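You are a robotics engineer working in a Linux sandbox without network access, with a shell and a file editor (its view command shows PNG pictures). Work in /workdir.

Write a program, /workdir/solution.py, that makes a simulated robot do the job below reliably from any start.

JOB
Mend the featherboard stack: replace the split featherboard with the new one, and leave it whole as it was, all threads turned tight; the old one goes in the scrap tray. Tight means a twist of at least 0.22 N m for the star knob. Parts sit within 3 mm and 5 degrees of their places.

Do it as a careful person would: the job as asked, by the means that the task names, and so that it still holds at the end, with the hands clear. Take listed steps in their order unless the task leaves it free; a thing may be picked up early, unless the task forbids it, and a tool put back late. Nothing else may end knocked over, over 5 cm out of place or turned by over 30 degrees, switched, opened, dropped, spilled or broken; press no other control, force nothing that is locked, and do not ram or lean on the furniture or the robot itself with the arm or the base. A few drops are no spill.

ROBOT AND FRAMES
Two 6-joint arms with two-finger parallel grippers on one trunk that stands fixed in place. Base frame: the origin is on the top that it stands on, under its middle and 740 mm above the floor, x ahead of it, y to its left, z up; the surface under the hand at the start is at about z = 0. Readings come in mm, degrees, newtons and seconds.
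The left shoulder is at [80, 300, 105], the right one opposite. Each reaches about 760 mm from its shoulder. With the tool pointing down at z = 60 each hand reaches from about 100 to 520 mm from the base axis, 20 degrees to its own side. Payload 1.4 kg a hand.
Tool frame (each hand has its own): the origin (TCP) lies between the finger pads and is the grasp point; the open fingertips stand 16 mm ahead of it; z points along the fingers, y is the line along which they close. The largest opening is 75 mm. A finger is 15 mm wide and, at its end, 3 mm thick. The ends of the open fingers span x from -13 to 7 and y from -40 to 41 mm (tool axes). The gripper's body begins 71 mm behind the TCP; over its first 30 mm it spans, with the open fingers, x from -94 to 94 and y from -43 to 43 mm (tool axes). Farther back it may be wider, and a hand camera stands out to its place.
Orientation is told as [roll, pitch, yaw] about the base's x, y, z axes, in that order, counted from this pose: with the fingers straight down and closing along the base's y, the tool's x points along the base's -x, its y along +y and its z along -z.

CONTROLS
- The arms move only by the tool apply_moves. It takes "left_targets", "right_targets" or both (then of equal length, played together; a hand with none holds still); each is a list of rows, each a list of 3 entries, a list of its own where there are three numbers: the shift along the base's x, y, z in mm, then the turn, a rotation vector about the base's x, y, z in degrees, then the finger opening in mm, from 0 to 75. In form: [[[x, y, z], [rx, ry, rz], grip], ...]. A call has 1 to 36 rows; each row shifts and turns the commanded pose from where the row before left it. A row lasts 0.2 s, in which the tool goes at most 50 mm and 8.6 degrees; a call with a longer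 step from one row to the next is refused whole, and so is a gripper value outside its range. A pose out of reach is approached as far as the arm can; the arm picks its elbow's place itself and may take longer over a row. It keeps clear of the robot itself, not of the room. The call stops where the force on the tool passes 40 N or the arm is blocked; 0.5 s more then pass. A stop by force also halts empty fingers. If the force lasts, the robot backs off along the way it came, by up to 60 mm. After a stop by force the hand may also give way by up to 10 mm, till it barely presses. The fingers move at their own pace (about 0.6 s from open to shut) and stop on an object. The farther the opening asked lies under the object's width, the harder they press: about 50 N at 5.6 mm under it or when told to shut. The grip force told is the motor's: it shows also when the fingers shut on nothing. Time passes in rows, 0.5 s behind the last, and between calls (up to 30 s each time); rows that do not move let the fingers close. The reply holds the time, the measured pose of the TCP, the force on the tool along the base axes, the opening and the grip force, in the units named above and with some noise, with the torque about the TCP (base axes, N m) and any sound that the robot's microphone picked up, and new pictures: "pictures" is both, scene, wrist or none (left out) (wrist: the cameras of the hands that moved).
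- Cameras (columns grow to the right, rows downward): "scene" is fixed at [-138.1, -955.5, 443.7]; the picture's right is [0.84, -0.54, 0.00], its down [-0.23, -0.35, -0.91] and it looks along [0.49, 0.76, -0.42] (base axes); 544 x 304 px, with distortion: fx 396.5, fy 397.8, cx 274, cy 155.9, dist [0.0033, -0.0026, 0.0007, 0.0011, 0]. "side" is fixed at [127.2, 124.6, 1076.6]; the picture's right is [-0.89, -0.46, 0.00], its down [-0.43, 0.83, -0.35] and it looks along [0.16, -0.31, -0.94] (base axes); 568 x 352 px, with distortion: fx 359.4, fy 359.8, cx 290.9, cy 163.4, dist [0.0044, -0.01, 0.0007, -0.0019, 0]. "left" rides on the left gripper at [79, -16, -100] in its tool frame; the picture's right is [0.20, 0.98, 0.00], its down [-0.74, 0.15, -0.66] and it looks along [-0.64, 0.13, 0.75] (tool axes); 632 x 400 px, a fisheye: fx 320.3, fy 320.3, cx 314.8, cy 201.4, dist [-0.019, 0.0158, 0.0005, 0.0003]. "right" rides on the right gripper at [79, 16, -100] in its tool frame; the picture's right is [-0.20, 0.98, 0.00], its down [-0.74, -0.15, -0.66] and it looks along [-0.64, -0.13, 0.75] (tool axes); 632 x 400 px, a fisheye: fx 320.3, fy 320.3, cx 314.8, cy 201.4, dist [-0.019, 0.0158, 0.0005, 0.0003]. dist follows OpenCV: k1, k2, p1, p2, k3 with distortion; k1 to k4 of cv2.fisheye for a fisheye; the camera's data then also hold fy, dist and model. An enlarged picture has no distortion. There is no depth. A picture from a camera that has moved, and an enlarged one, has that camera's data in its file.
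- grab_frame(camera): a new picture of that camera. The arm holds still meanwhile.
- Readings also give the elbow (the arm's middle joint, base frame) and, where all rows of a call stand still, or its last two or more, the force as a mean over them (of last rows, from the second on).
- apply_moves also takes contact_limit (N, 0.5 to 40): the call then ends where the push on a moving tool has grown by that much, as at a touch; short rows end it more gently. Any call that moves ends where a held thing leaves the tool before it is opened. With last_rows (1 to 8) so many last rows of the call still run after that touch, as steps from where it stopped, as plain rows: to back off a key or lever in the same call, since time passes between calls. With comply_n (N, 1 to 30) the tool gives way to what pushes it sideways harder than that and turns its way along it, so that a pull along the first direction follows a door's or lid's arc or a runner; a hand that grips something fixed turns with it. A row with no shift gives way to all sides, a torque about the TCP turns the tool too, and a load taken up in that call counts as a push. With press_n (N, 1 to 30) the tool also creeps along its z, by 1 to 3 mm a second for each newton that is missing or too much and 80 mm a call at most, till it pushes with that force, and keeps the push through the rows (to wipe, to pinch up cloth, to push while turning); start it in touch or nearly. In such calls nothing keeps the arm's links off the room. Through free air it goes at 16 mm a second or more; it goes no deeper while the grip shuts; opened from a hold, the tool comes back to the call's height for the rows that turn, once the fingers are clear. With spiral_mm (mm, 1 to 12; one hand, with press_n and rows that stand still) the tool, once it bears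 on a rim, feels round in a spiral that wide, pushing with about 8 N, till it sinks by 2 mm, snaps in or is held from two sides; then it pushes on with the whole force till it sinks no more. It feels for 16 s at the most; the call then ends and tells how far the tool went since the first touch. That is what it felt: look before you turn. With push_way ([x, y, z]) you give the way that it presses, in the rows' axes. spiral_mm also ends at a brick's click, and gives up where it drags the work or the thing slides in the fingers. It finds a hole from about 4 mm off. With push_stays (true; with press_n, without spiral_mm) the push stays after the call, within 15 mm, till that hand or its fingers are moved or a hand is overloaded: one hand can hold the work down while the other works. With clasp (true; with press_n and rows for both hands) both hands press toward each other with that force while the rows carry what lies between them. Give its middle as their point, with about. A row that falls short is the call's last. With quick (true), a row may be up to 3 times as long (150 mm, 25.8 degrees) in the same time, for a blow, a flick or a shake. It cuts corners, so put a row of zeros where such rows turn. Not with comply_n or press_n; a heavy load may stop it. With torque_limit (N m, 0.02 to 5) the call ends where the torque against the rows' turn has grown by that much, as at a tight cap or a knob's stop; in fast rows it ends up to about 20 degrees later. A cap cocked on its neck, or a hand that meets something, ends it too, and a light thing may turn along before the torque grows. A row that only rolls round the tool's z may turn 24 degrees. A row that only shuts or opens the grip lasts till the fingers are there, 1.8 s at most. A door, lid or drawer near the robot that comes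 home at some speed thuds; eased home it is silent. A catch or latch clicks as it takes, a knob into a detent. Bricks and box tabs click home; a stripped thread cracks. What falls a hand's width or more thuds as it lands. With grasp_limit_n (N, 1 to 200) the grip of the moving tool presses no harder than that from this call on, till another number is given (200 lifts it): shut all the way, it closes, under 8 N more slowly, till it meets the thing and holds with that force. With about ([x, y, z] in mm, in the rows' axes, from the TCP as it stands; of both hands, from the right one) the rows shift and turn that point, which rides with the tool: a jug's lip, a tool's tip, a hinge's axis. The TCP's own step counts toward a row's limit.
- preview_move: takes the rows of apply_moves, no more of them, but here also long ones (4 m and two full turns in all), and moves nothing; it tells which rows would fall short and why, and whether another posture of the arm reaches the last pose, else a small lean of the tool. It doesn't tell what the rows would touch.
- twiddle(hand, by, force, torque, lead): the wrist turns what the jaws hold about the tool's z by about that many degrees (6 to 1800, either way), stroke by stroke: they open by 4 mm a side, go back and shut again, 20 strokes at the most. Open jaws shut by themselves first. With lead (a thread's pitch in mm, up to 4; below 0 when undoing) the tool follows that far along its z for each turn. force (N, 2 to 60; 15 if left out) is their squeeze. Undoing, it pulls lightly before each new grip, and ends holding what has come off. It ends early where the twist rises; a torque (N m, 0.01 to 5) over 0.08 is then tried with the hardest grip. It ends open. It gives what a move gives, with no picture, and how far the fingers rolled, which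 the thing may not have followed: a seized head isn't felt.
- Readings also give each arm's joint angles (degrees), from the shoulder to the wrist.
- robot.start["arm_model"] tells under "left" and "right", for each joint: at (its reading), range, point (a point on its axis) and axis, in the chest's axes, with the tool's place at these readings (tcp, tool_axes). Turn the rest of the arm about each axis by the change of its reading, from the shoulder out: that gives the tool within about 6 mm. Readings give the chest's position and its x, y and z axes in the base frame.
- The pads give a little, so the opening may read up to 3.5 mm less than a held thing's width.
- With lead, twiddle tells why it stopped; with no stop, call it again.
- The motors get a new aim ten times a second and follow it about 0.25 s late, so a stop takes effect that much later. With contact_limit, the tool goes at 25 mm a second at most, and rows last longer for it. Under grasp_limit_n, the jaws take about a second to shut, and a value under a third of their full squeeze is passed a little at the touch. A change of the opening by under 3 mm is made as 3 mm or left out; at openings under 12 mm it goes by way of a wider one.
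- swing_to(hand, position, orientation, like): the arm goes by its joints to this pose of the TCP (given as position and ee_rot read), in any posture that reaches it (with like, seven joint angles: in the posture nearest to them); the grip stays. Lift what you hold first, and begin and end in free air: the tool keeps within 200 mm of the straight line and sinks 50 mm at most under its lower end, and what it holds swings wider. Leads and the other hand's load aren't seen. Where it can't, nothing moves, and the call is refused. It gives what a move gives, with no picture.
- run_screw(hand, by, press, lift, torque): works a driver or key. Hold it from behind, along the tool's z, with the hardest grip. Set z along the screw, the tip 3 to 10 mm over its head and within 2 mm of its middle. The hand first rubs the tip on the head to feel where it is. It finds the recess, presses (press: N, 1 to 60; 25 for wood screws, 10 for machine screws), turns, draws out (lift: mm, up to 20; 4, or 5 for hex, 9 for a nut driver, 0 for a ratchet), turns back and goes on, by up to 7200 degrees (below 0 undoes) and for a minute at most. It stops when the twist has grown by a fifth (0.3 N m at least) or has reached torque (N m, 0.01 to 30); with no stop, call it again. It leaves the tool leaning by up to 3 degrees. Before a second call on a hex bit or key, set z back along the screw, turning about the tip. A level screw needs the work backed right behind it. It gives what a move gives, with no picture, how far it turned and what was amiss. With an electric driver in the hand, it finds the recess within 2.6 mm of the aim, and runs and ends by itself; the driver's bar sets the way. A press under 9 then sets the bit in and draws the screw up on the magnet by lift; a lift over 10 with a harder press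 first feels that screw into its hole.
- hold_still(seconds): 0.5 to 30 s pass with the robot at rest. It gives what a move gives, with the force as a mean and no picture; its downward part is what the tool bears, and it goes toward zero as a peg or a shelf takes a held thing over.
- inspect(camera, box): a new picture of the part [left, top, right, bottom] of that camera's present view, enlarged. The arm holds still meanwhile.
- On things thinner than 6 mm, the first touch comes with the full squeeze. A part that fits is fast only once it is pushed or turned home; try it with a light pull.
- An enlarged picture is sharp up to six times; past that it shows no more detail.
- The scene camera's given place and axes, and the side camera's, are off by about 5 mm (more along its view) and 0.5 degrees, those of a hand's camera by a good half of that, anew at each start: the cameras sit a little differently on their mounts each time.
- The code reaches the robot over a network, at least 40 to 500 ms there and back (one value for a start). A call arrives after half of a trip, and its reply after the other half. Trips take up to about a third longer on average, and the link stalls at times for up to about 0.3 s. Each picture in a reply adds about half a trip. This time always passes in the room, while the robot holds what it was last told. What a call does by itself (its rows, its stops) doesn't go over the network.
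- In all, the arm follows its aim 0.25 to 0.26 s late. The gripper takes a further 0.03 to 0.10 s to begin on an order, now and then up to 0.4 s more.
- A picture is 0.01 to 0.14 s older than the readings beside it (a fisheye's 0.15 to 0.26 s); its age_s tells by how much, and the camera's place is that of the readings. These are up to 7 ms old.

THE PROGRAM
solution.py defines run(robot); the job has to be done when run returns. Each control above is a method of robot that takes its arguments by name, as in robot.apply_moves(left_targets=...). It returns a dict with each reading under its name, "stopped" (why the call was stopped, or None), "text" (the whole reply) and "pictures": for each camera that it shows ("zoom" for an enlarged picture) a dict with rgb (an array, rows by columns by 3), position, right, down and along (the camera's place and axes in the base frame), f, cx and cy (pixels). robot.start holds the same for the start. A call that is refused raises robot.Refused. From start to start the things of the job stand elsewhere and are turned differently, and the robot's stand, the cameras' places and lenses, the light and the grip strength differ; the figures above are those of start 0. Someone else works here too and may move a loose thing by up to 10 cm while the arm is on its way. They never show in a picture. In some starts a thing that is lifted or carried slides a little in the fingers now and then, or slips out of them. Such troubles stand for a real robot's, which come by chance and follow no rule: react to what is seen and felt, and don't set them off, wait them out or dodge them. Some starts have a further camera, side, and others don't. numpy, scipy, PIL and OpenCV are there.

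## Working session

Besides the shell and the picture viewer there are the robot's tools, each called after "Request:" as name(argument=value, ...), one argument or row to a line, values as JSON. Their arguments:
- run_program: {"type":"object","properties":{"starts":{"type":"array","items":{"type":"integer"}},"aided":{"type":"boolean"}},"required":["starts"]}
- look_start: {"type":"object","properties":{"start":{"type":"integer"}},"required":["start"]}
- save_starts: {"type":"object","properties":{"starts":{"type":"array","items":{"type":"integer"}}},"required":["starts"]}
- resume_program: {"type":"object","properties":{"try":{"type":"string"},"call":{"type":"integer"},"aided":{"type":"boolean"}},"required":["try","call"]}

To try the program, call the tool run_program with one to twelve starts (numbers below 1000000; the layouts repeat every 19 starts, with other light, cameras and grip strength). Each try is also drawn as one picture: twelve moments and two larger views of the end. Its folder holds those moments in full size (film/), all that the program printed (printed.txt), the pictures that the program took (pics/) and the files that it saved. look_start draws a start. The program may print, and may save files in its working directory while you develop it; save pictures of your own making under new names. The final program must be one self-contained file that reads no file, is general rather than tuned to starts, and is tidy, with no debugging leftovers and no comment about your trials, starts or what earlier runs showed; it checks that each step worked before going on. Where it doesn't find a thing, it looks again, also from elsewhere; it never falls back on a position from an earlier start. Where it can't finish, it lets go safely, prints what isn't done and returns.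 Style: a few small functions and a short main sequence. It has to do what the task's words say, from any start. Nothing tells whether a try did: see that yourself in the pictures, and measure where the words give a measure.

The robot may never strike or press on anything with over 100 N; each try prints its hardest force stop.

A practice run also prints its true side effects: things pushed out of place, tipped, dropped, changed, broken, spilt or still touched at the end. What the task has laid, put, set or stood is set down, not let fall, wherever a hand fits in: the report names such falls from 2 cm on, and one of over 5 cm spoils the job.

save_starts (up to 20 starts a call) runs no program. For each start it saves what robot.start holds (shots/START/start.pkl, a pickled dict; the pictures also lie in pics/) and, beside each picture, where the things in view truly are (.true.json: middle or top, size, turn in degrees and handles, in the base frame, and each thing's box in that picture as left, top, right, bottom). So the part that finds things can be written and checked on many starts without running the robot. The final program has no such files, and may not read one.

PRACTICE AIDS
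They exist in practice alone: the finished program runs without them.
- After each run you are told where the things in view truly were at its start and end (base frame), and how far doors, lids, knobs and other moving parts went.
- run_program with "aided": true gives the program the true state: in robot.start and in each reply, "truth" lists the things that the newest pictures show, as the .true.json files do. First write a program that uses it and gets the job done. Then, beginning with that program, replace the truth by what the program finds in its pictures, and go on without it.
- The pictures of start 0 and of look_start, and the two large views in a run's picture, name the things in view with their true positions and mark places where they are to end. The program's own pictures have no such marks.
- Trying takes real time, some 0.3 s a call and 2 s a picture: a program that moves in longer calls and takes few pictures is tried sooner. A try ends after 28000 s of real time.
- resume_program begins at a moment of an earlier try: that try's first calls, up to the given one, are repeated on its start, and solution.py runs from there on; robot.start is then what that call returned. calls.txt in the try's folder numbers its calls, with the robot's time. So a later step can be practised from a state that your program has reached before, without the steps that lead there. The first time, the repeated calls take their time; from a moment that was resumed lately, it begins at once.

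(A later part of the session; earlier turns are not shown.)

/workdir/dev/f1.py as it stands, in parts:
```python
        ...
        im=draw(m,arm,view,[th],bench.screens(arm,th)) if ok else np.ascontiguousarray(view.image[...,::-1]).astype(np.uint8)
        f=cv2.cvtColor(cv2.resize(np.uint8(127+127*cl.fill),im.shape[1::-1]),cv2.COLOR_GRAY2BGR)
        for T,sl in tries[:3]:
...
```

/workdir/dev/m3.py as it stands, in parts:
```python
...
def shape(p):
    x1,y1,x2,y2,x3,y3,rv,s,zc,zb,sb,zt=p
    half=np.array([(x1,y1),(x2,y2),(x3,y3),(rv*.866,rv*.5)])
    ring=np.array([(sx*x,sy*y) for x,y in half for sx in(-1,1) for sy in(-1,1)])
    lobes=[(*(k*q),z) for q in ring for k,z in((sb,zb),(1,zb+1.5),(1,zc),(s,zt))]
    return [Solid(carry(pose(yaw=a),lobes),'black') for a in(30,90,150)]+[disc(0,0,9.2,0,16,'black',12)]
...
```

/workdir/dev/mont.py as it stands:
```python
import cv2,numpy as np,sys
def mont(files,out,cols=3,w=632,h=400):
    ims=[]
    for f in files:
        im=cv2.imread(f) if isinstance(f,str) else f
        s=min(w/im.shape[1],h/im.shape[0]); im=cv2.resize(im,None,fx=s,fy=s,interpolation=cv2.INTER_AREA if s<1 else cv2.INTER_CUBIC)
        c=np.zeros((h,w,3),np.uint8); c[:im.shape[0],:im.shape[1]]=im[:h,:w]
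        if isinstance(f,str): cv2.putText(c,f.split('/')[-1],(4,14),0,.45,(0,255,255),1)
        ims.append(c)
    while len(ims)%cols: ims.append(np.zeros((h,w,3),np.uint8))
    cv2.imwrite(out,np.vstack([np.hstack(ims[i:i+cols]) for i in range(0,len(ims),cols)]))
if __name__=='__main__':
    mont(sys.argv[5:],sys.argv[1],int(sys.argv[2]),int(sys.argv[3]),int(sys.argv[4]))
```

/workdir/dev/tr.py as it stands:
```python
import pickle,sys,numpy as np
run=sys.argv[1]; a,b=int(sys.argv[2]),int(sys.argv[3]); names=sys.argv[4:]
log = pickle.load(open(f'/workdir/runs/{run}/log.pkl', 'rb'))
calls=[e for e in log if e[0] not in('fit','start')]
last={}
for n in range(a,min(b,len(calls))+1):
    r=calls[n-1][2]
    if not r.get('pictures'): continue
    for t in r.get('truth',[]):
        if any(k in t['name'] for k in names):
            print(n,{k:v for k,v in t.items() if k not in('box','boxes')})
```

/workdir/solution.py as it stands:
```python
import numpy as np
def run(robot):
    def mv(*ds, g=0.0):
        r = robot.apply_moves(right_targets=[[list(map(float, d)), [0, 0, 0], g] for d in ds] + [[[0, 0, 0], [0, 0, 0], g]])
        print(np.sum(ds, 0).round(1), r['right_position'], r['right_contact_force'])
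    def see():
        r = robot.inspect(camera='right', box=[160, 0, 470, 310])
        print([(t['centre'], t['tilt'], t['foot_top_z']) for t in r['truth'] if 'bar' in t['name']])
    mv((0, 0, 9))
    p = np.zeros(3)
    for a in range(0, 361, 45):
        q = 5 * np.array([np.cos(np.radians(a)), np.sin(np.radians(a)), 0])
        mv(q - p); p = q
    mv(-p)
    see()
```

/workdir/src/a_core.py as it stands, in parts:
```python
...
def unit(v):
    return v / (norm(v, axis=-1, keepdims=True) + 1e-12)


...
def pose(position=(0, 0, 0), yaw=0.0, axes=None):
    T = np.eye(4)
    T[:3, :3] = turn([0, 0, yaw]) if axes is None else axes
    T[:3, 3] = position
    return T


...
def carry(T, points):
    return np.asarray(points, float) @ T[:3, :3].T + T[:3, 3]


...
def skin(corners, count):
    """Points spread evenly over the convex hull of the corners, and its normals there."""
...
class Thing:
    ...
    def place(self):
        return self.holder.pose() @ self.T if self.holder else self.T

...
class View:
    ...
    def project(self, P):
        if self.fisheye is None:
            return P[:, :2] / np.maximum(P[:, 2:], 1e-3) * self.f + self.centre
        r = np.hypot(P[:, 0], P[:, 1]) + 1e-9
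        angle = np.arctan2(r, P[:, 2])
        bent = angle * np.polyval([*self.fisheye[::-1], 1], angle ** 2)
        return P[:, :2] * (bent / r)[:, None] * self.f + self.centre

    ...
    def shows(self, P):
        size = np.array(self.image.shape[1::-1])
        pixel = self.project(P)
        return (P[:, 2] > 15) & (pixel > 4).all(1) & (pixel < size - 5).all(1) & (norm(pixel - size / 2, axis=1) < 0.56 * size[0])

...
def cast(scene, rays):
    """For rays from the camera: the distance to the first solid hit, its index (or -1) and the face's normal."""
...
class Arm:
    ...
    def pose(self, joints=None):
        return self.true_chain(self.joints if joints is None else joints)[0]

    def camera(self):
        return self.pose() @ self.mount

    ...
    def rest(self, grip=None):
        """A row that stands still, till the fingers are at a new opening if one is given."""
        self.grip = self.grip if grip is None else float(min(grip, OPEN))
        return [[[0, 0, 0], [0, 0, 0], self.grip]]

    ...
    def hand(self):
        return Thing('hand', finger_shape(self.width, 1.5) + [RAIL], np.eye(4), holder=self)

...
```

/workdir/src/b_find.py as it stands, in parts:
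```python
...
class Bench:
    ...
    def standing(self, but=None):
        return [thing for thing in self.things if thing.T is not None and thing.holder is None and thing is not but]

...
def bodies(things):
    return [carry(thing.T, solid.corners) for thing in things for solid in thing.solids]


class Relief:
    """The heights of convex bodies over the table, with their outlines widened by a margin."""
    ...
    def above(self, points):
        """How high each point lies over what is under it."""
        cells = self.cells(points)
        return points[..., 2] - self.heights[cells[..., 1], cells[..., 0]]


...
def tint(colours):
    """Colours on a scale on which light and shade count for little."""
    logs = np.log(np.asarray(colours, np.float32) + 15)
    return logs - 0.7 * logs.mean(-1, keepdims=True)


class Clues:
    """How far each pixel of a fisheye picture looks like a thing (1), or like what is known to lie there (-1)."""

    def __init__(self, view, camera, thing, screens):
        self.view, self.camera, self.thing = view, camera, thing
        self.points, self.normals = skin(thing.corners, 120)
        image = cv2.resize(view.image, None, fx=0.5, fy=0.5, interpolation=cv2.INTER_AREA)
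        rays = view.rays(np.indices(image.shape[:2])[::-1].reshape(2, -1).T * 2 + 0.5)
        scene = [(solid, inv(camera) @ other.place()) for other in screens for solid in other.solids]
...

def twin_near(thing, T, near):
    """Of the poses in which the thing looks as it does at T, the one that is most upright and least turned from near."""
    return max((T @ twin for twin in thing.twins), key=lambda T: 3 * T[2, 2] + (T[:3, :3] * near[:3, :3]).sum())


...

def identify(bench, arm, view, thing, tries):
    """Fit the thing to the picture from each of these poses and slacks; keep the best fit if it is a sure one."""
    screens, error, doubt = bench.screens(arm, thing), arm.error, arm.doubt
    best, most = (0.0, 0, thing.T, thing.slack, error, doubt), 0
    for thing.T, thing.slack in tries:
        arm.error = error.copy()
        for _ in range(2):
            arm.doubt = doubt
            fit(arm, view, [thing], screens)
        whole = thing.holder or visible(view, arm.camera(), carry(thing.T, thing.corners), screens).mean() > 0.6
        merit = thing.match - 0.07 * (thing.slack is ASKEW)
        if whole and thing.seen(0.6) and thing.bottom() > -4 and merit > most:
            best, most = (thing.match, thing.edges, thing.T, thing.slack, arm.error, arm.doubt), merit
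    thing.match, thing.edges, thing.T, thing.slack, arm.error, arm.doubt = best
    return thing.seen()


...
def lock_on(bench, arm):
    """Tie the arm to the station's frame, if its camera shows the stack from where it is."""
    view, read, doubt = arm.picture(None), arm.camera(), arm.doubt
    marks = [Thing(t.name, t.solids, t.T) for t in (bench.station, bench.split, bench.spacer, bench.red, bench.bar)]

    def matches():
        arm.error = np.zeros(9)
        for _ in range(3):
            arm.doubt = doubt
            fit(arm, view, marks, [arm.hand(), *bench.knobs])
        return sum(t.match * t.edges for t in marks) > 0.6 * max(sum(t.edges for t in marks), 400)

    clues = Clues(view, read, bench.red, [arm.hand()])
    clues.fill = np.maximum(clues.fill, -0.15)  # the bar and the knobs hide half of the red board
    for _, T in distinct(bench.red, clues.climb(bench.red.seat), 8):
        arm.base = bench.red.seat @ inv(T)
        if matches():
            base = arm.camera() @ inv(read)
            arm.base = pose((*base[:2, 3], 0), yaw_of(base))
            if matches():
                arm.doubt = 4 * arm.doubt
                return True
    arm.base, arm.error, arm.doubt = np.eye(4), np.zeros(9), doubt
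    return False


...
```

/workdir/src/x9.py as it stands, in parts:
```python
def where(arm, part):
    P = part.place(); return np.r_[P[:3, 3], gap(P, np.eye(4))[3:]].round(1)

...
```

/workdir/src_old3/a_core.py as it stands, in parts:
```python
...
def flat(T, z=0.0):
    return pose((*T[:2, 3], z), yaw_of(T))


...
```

View /workdir/v/a.png

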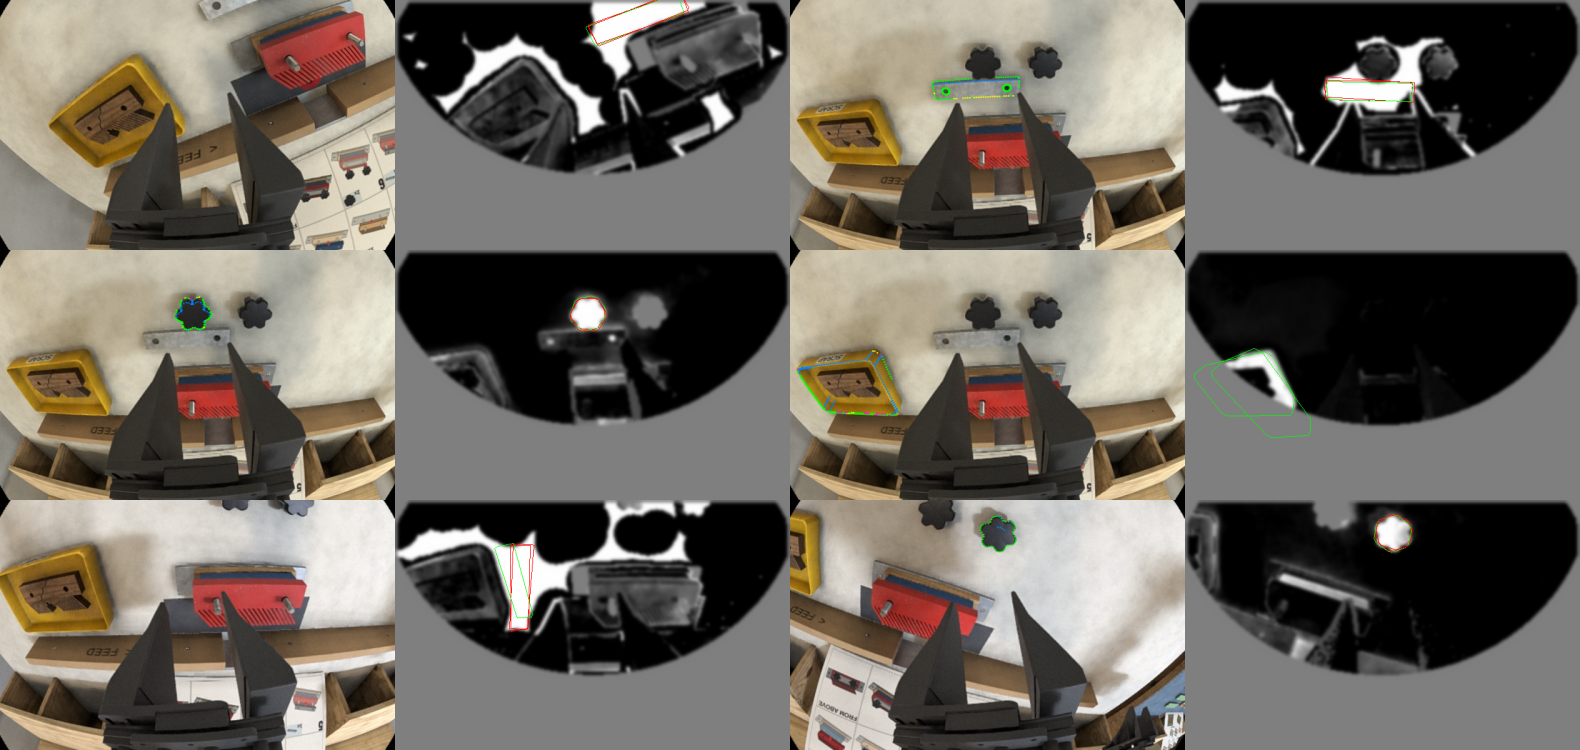

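```bash
cd /workdir && python3 - <<'E'
p='src/b_find.py'; s=open(p).read()
i=s.index('class Clues:'); j=s.index('def twin_near')
s=s[:i]+'''def blurred(image, *widths):
    return sum(cv2.GaussianBlur(image, (0, 0), width) * width for width in widths)


class Clues:
    """What each pixel of a fisheye picture says for a thing: its colour, and edges that nothing known explains."""

    def __init__(self, view, camera, thing, screens):
        self.view, self.camera, self.thing = view, camera, thing
        self.points, self.normals = skin(thing.corners, 100)
        image = cv2.resize(view.image, None, fx=0.5, fy=0.5, interpolation=cv2.INTER_AREA)
        self.shape = image.shape[:2]
        rays = view.rays(np.indices(self.shape)[::-1].reshape(2, -1).T * 2 + 0.5)
        scene = [(solid, inv(camera) @ other.place()) for other in screens for solid in other.solids]
        self.depth, hit, _ = cast(scene, rays)
        self.rays = rays @ camera[:3, :3].T
        near = view.shows(100 * rays) & (self.rays[:, 2] < -0.45)
        bare = near & (hit < 0)

        colours = tint(image).reshape(-1, 3)
        colours += tint(COLOURS['table']) - np.median(colours[bare & (self.rays[:, 2] < -0.7)], axis=0)
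        known = tint([COLOURS[solid.colour] for solid, _ in scene] + [COLOURS['table']])[hit]
        step = tint(COLOURS[thing.colour]) - known
        size = norm(step, axis=1) + 1e-6
        share = ((colours - known) * step).sum(1) / size ** 2
        astray = norm(colours - known - share[:, None] * step, axis=1) / size
        fill = (np.clip(3 * (share - astray), 0, 2) - 1) * np.clip(size / 0.3, 0, 1) ** 2 * np.where(astray > 0.7, 0.4, 1)
        self.fill = blurred((fill * near).reshape(self.shape), 1).ravel()
        self.seeds = self.fill > 0.3
        self.grain = None
        if thing.colour == 'metal':  # bright metal has the table's colour
            self.grain = grain(image, (bare | self.seeds).reshape(self.shape)).ravel()
            self.seeds |= np.abs(self.grain) > 0.6

    def cells(self, pixels):
        return np.ravel_multi_index(np.rint(pixels / 2 - 0.25).astype(int).T[::-1], self.shape, mode='clip')

    def score(self, R, t):
        """For poses given as rotations and shifts: about the share of the thing's outline that the picture bears out."""
        R, t = R.transpose(0, 2, 1) @ self.camera[:3, :3], (t[:, None] - self.camera[:3, 3]) @ self.camera[:3, :3]
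        P = (self.points @ R + t).reshape(-1, 3)
        k = self.cells(self.view.project(P))
        area = np.abs(((self.normals @ R).reshape(-1, 3) * unit(P)).sum(1))
        score = 2 * (self.fill[k] * area * (norm(P, axis=1) < self.depth[k] + 6)).reshape(len(R), -1).mean(1)
        if self.grain is not None:
            solid = self.thing.solids[0]
            a, b = (self.view.project((points[::3] @ R + t).reshape(-1, 3)) for points in (solid.points, solid.points + solid.ways))
            score += (self.grain[self.cells(a)] * (unit(b - a) @ (1, -1j)) ** 2).real.reshape(len(R), -1).mean(1)
        return score

    def climb(self, rest=None, ground=None):
        """Poses that score well, the best first: at a given rest, or tumbled anyhow onto the ground."""
        def dropped(R, t):
            if ground:
                t[:, 2] -= ground.above(np.r_[self.points, self.thing.corners[::3]] @ R.transpose(0, 2, 1) + t[:, None]).min(1)
            return R, t

        if self.seeds.sum() < 20:
            return []
        count, kept, brood, axes = (8000, 80, 20, (1, 1, 1)) if ground else (3000, 40, 12, (0, 0, 1))
        R = Rotation.from_quat(RANDOM.normal(size=(count, 4)) * (*axes, 1)).as_matrix() @ (np.eye(3) if ground else rest[:3, :3])
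        offset = np.einsum('nij,nj->ni', R, RANDOM.choice(self.points, count))
        level = -(self.points @ R[:, 2].T).min(0) if ground else rest[2, 3]
        k = RANDOM.choice(np.flatnonzero(self.seeds), count)
        distance = np.minimum((level + offset[:, 2] - self.camera[2, 3]) / self.rays[k, 2], self.depth[k] if ground else np.inf)
        R, t = dropped(R, self.camera[:3, 3] + self.rays[k] * distance[:, None] - offset)
        best = np.argsort(-self.score(R, t))[:kept]
        for spread in np.geomspace(12, 1, 10):
            steps = RANDOM.normal(size=(kept * brood, 2, 3)) * [(1, 1, 0), axes] * spread
            steps[::brood] = 0
            R, t = R[best].repeat(brood, 0), t[best].repeat(brood, 0)
            turned = Rotation.from_rotvec(1.3 * steps[:, 1], degrees=True).as_matrix() @ R
            R, t = dropped(turned, t + steps[:, 0] + (R - turned) @ self.thing.middle)
            score = self.score(R, t)
            best = score.reshape(kept, brood).argmax(1) + np.arange(kept) * brood
        return [(score[k], pose(t[k], axes=R[k])) for k in best[np.argsort(-score[best])] if score[k] > 0.12]


def grain(image, free):
    """The sharp edges in the free part of a picture, as complex numbers with twice the angle of their direction."""
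    light = np.log(image.mean(2) + 15)
    light -= cv2.GaussianBlur(light, (0, 0), 2)
    way = cv2.Scharr(light, -1, 0, 1) / 32 - 1j * cv2.Scharr(light, -1, 1, 0) / 32
    way = way ** 2 / (np.abs(way) ** 2 + max(5 * np.median(np.abs(way[free])), 0.012) ** 2)
    way *= cv2.erode(free.astype(np.uint8), np.ones((7, 7)))
    return (blurred(way.real, 1, 3) + 1j * blurred(way.imag, 1, 3)) / 2


'''+s[j:]
s=s.replace('''def identify(bench''','''def unlikeliness(bench, thing):
    """How much it speaks against a pose askew if nothing holds the thing up, or nothing keeps it from falling flat."""
    if thing.slack is not ASKEW or thing.holder:
        return 0
    others, points = bodies(bench.standing(thing)), carry(thing.T, thing.points)
    beside = Relief(others, 3).above(points)
    return 0.07 + 0.15 * (Relief(others).above(points).min() > 2.5) + 0.15 * (np.maximum(beside, beside - points[:, 2] + 4).min() > 3)


def identify(bench''')
s=s.replace("merit = thing.match - 0.07 * (thing.slack is ASKEW)","merit = thing.match - unlikeliness(bench, thing)")
open(p,'w').write(s)
E
sed -i 's/np.uint8(127+127\*cl.fill)/np.uint8(np.clip(127+127*cl.fill+(0 if cl.grain is None else 127*np.abs(cl.grain)),0,255)).reshape(cl.shape)/' dev/f1.py
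python3 dev/f1.py 021_start24:84:6 021_start24:83:6 021_start24:84:7 021_start24:84:1 021_start25:91:8 021_start25:88:6 021_start19:76:6 021_start24:91:6; grep -n "identify clamp bar.*True" -B1 runs/021_start25/dbg.txt | cut -c1-150 | head; grep -n "identify star knob" -B1 runs/021_start24/dbg.txt | cut -c1-150 | head -20
```

```text
021_start24 83 clamp bar 2 False 0.00/0   was None 0.1 1.5 0.1
021_start24 84 clamp bar 9 True 0.83/172 [ -69.2  -43.6    0.     0.     0.  -180. ]  was None 0.1 1.4 0.7
021_start24 84 star knob 15 True 0.91/87 [-110.1  -31.6   -0.     0.    -0.  -120.3]  was [-110.2  -31.6    0.     0.     0.    -0.3] 0.1 1.2 1.4
021_start24 84 scrap tray 2 True 0.80/137 [  -4.4 -289.1   -0.     0.     0.     0.5]  was [  -4.9 -289.2    0.     0.     0.     0.4] 0.1 0.2 0.2
021_start24 91 clamp bar 5 True 0.87/124 [  1.4  -0.1  53.1   0.8  14.  179.7] ASKEW was [-0.2  0.2 52.   0.   0.  -0.3] 0.1 1.4 0.5
021_start25 88 clamp bar 2 False 0.00/0   was None 0.1 1.6 0.1
021_start25 91 star knob 14 True 0.90/70 [-111.2   50.4    0.     0.     0.   119.3]  was [-111.2   50.4    0.     0.     0.    -0.5] 0.1 1.3 1.2
021_start19 76 clamp bar 5 True 0.98/94 [  0.6   0.8  63.1 179.8   1.2  -0.1] ASKEW was None 0.1 1.7 0.5
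210-  look 101 c422 r (-209.2 32.1 134.8 54.5 0.5 0.2) moved (0.4 -0.3 0.2) [st 0.90/277] [new 0.97/90] [sp 0.99/80] [red 1.00/93] [knob 0.98/98] [kno
211:  identify clamp bar 8 True 0.91/177 (-147.7 -98.7 0.0 0.0 0.0 173.6) 
--
215-  look 102 c428 l (-82.9 229.7 140.2 -53.5 3.2 0.5) moved (1.0 2.0 2.6) [st 0.88/264] [new 0.71/42] [sp 0.84/19] [red 0.76/41] [knob 0.95/20] [kno
216:  identify clamp bar 8 True 0.63/67 (-133.1 -22.8 0.0 0.0 0.0 162.3) 
--
239-  look 112 c449 r (-206.9 31.1 135.9 54.4 0.2 0.2) moved (-0.0 -1.1 -0.3) [st 0.91/267] [new 0.98/90] [sp 0.99/80] [red 1.00/93] [knob 0.98/97] [k
240:  identify clamp bar 8 True 0.93/175 (-147.7 -98.5 0.0 0.0 0.0 173.6) 
--
300-  look 140 c507 r (-208.4 31.6 136.1 54.7 0.5 0.0) moved (0.0 -0.2 -0.2) [st 0.90/266] [new 0.90/90] [sp 1.00/66] [red 1.00/93] [knob 0.98/97] [kn
186-  look 93 c407 r (-120.2 -25.6 135.6 9.2 -0.0 -0.1) moved (0.9 0.1 0.4) [st 0.82/203] [tray 0.78/130] [old 0.78/180 (0.1 1.0 0.0 -0.0)] [new 0.96/
187:  identify star knob 4 False 0.60/0 None 
188-  look 94 c409 r (-126.7 -97.8 136.1 -16.6 0.0 -0.3) moved (0.2 0.2 0.5) [st 0.94/304] [tray 0.76/42 (2.9 -2.0 0.0 0.1)] [old 0.92/36 (-0.1 -1.6 0
189:  identify star knob 7 False 0.60/0 None 
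190-  look 95 c411 r (-148.0 40.4 135.1 33.3 0.3 0.2) moved (0.1 -0.8 0.2) [st 0.96/327] [tray 0.82/60 (-1.9 3.0 0.0 0.7)] [old 0.63/91 (-1.4 2.5 0.0 
191:  identify star knob 7 False 0.60/0 None 
192-  look 96 c413 r (-22.0 -9.1 133.9 9.0 -0.4 -0.2) moved (1.0 0.5 -1.4) [st 0.87/516] [tray 0.72/102 (-1.7 -1.8 0.0 -0.4)] [old 0.83/151 (1.5 -2.1 
193:  identify star knob 7 False 0.60/0 None 
194-  look 97 c415 r (-30.0 -126.9 134.8 -16.5 0.1 0.0) moved (-0.1 -0.4 0.1) [st 0.92/460] [tray 0.69/99 (-0.6 -4.1 0.0 -0.2)] [old 0.87/143] [new 0.
195:  identify star knob 6 False 0.60/0 None 
196-  look 98 c417 r (56.6 -0.3 134.4 8.2 0.1 0.2) moved (0.3 -1.5 -1.0) [st 0.84/474] [tray 0.93/46 (2.1 4.3 0.0 -0.6)] [old 0.88/120] [red 0.97/70] 
197:  identify star knob 2 False 0.60/0 None 
198-  look 99 c419 r (46.6 -147.5 136.1 -15.9 0.1 0.0) moved (0.1 1.2 0.3) [st 0.82/399] [tray 0.92/104 (0.6 -1.4 0.0 0.1)] [old 0.92/231] [red 0.89/1
199:  identify star knob 3 False 0.60/0 None 
200-  look 100 c421 r (-85.4 -228.9 135.2 -41.2 -0.0 -0.2) moved (0.4 0.4 1.1) [st 0.82/271] [tray 0.80/69 (1.2 1.8 0.0 -0.5)] [old 0.72/177 (1.2 -0.3
201:  identify star knob 7 False 0.60/0 None 
202-  look 101 c423 r (-65.3 97.3 135.3 33.2 -0.2 0.2) moved (0.1 -0.8 -0.1) [st 0.93/508] [tray 0.52/27] [new 0.97/62] [sp 1.00/49] [red 0.96/109] [b
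203:  identify star knob 4 False 0.60/0 None 
204-  look 102 c425 r (1.8 142.2 133.9 33.5 0.3 0.2) moved (0.2 0.3 -1.7) [st 0.85/457] [new 0.80/15] [red 0.90/70] [bar 0.94/95]
205:  identify star knob 6 False 0.60/0 None 
```

View /workdir/v/a.png

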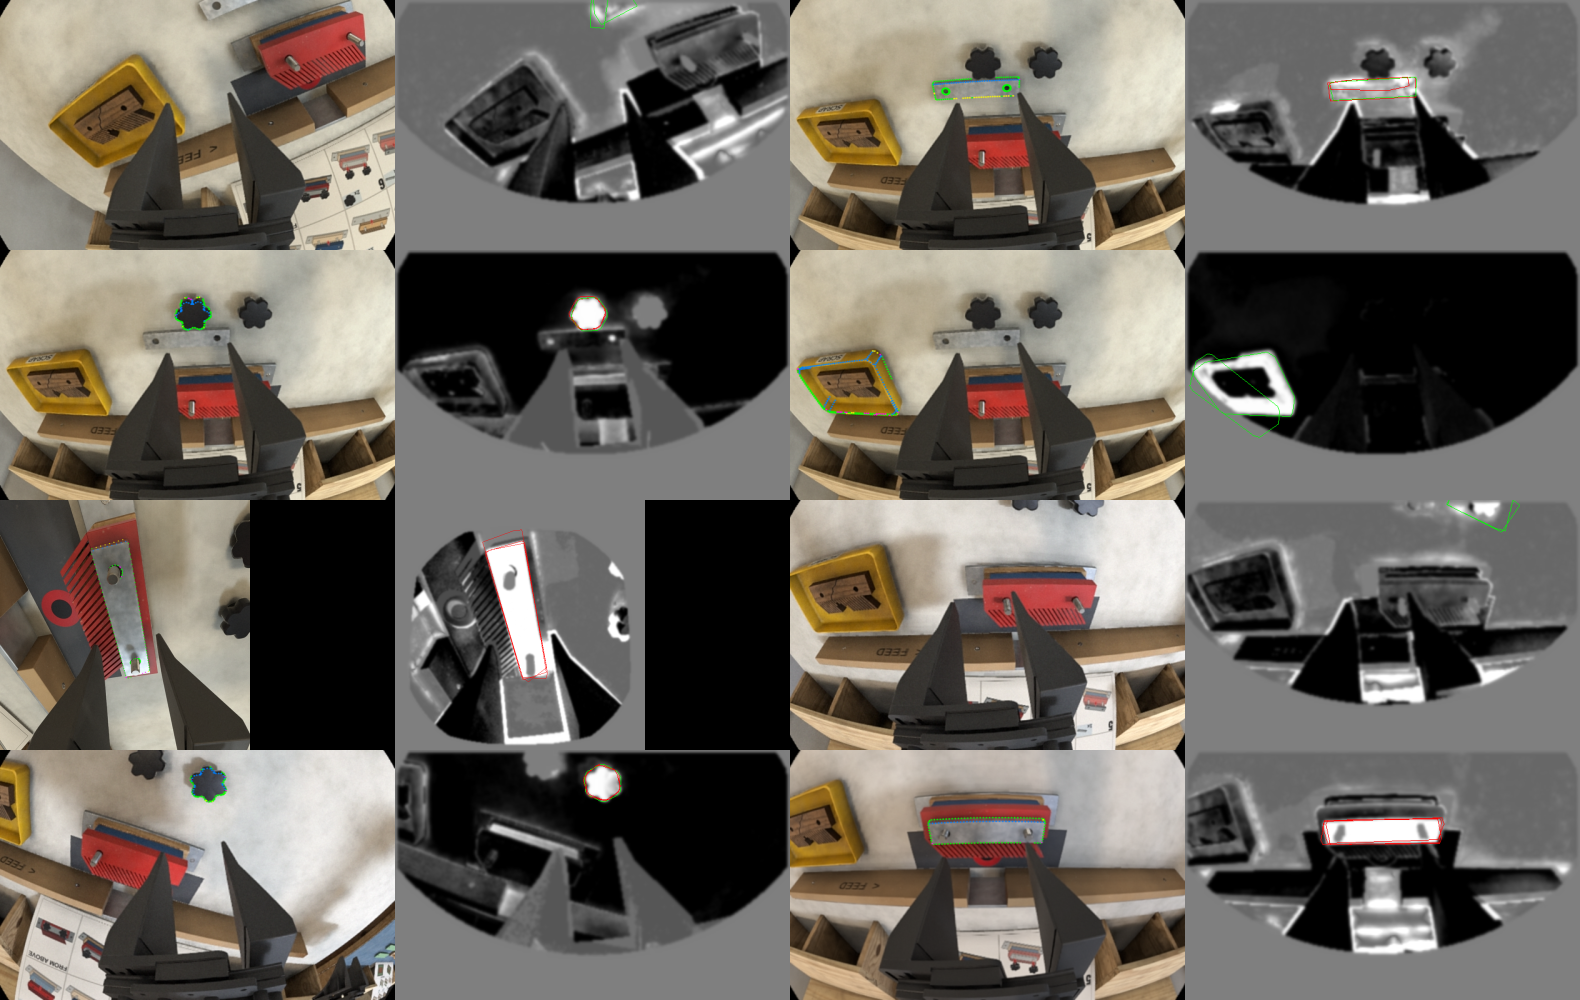

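```bash
cd /workdir && python3 - <<'E'
p='src/b_find.py'; s=open(p).read()
a="""        near = view.shows(100 * rays) & (self.rays[:, 2] < -0.45)
"""
b="""        ahead = camera[0, 3] + self.rays[:, 0] * np.minimum(self.depth, camera[2, 3] / np.maximum(-self.rays[:, 2], 0.01))
        near = view.shows(100 * rays) & (self.rays[:, 2] < -0.45) & (ahead < limit)
"""
assert a in s; s=s.replace(a,b)
s=s.replace("def __init__(self, view, camera, thing, screens):\n        self.view, self.camera, self.thing","def __init__(self, view, camera, thing, screens, limit=FENCE + 20):\n        self.view, self.camera, self.thing")
s=s.replace("Clues(view, read, bench.red, [arm.hand()])","Clues(view, read, bench.red, [arm.hand()], np.inf)")
open(p,'w').write(s)
E
python3 dev/f1.py 021_start24:93:7 021_start24:94:7 021_start24:95:7 021_start24:96:7 021_start25:101:6 021_start25:102:6 021_start25:100:6 021_start24:100:7;  python3 dev/tr.py 021_start24 407 407 knob | cut -c1-150
```

```text
021_start24 93 star knob 13 True 0.88/49 [-127.6  -24.1    8.     0.   -57.   163. ]  was None 0.1 1.5 1.2
021_start24 94 star knob 15 True 0.83/54 [-127.4  -23.8    8.     0.   -57.   161.4]  was None 0.1 1.5 1.4
021_start24 95 star knob 14 True 0.86/50 [-125.9  -25.3    5.7  -46.1  -31.  -134.1] ASKEW was None 0.1 1.4 1.3
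021_start24 96 star knob 6 False 0.00/0   was None 0.1 1.4 0.6
021_start24 100 star knob 0 False 0.00/0   was None 0.1 1.3 0.0
021_start25 100 clamp bar 9 False 0.00/0   was None 0.1 1.7 0.7
021_start25 101 clamp bar 9 True 0.88/16 [-341.6  168.2   49.8  129.3   14.4   -5.5] ASKEW was None 0.1 1.5 0.6
021_start25 102 clamp bar 9 True 0.61/57 [-240.3  -23.9   12.    -0.6  -90.     0. ]  was None 0.1 1.4 0.6
407 {'name': 'star knob', 'centre': [240.0, -210.0, 13.0], 'size': [39.0, 39.0, 27.0], 'yaw': 89.0, 'tilt': 0, 'foot_top_z': [0.0, 27.0]}
407 {'name': 'star knob', 'centre': [233.0, -278.0, 15.0], 'size': [39.0, 39.0, 27.0], 'yaw': 80.0, 'tilt': 57, 'foot_top_z': [-12.0, 43.0]}<sys>:0: UserWarning: Gimbal lock detected. Setting third angle to zero since it is not possible to uniquely determine all angles.
```

View /workdir/v/a.png

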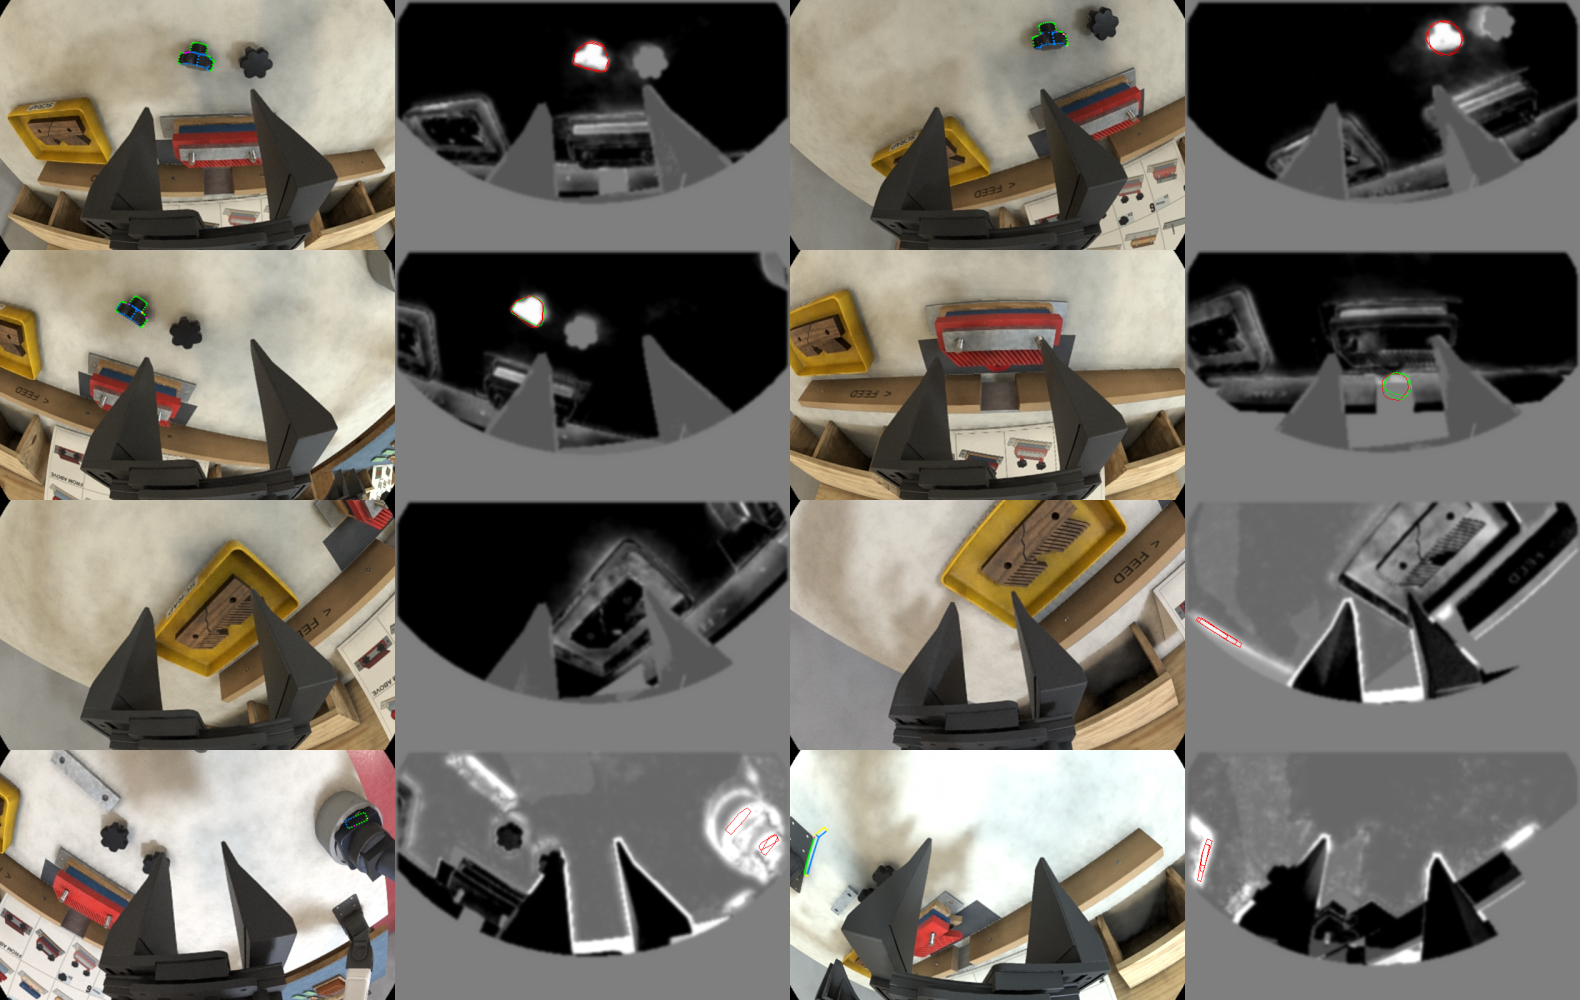

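```bash
cd /workdir; ls; ls src src_old3 dev; cat mk.sh; wc src/*.py src_old3/*.py
```

```text
__pycache__
dev
mk.sh
pics
runs
shots
solution.py
src
src_old1
src_old2
src_old3
start0
v
dev:
a_core_v1.py
ba.pkl
ba.py
calls.py
core.py
f1.py
f2.py
f3.py
ff.py
fing0.py
fing1.py
fing2.py
fkchk.py
geo.py
jl.py
kerr.py
kin.py
lg.py
m1.py
m2.py
m3.py
m4.py
mont.py
ov0.py
pp.py
r1.py
r2.py
r3.py
r4.py
r5.py
r6.py
raw.py
reach.py
rect0.py
rp.py
t1.py
tr.py

src:
a_core.py
b_find.py
c_job.py
x0.py
x1.py
x10.py
x11.py
x12.py
x2.py
x3.py
x4.py
x5.py
x6.py
x7.py
x8.py
x9.py
z_dbg.py

src_old3:
a_core.py
b_find.py
c_job.py
x0.py
x1.py
x10.py
x11.py
x12.py
x2.py
x3.py
x4.py
x5.py
x6.py
x7.py
x8.py
x9.py
z_dbg.py
#!/bin/bash
cd /workdir/src; cat "$@" > ../solution.py; python3 -m py_compile ../solution.py
   627   3666  28839 src/a_core.py
   486   3163  24442 src/b_find.py
     0      0      0 src/c_job.py
    26    186   1449 src/x0.py
    45    286   2586 src/x1.py
    14     99    794 src/x10.py
    25    122   1112 src/x11.py
    20    110    855 src/x12.py
    28    150   1268 src/x2.py
    24     97    858 src/x3.py
    43    283   2312 src/x4.py
    16    103    873 src/x5.py
    19    137   1057 src/x6.py
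    45    216   1922 src/x7.py
    24    122   1215 src/x8.py
    33    155   1400 src/x9.py
   107    707   5923 src/z_dbg.py
   575   3339  26199 src_old3/a_core.py
   281   1653  13010 src_old3/b_find.py
   337   1611  12859 src_old3/c_job.py
    26    186   1449 src_old3/x0.py
    45    286   2586 src_old3/x1.py
    14     99    794 src_old3/x10.py
    25    122   1112 src_old3/x11.py
    20    110    855 src_old3/x12.py
    28    150   1268 src_old3/x2.py
    24     97    858 src_old3/x3.py
    43    283   2312 src_old3/x4.py
    16    103    873 src_old3/x5.py
    19    137   1057 src_old3/x6.py
    45    216   1922 src_old3/x7.py
    24    122   1215 src_old3/x8.py
    33    155   1400 src_old3/x9.py
   107    707   5923 src_old3/z_dbg.py
  3244  18978 152597 total
```

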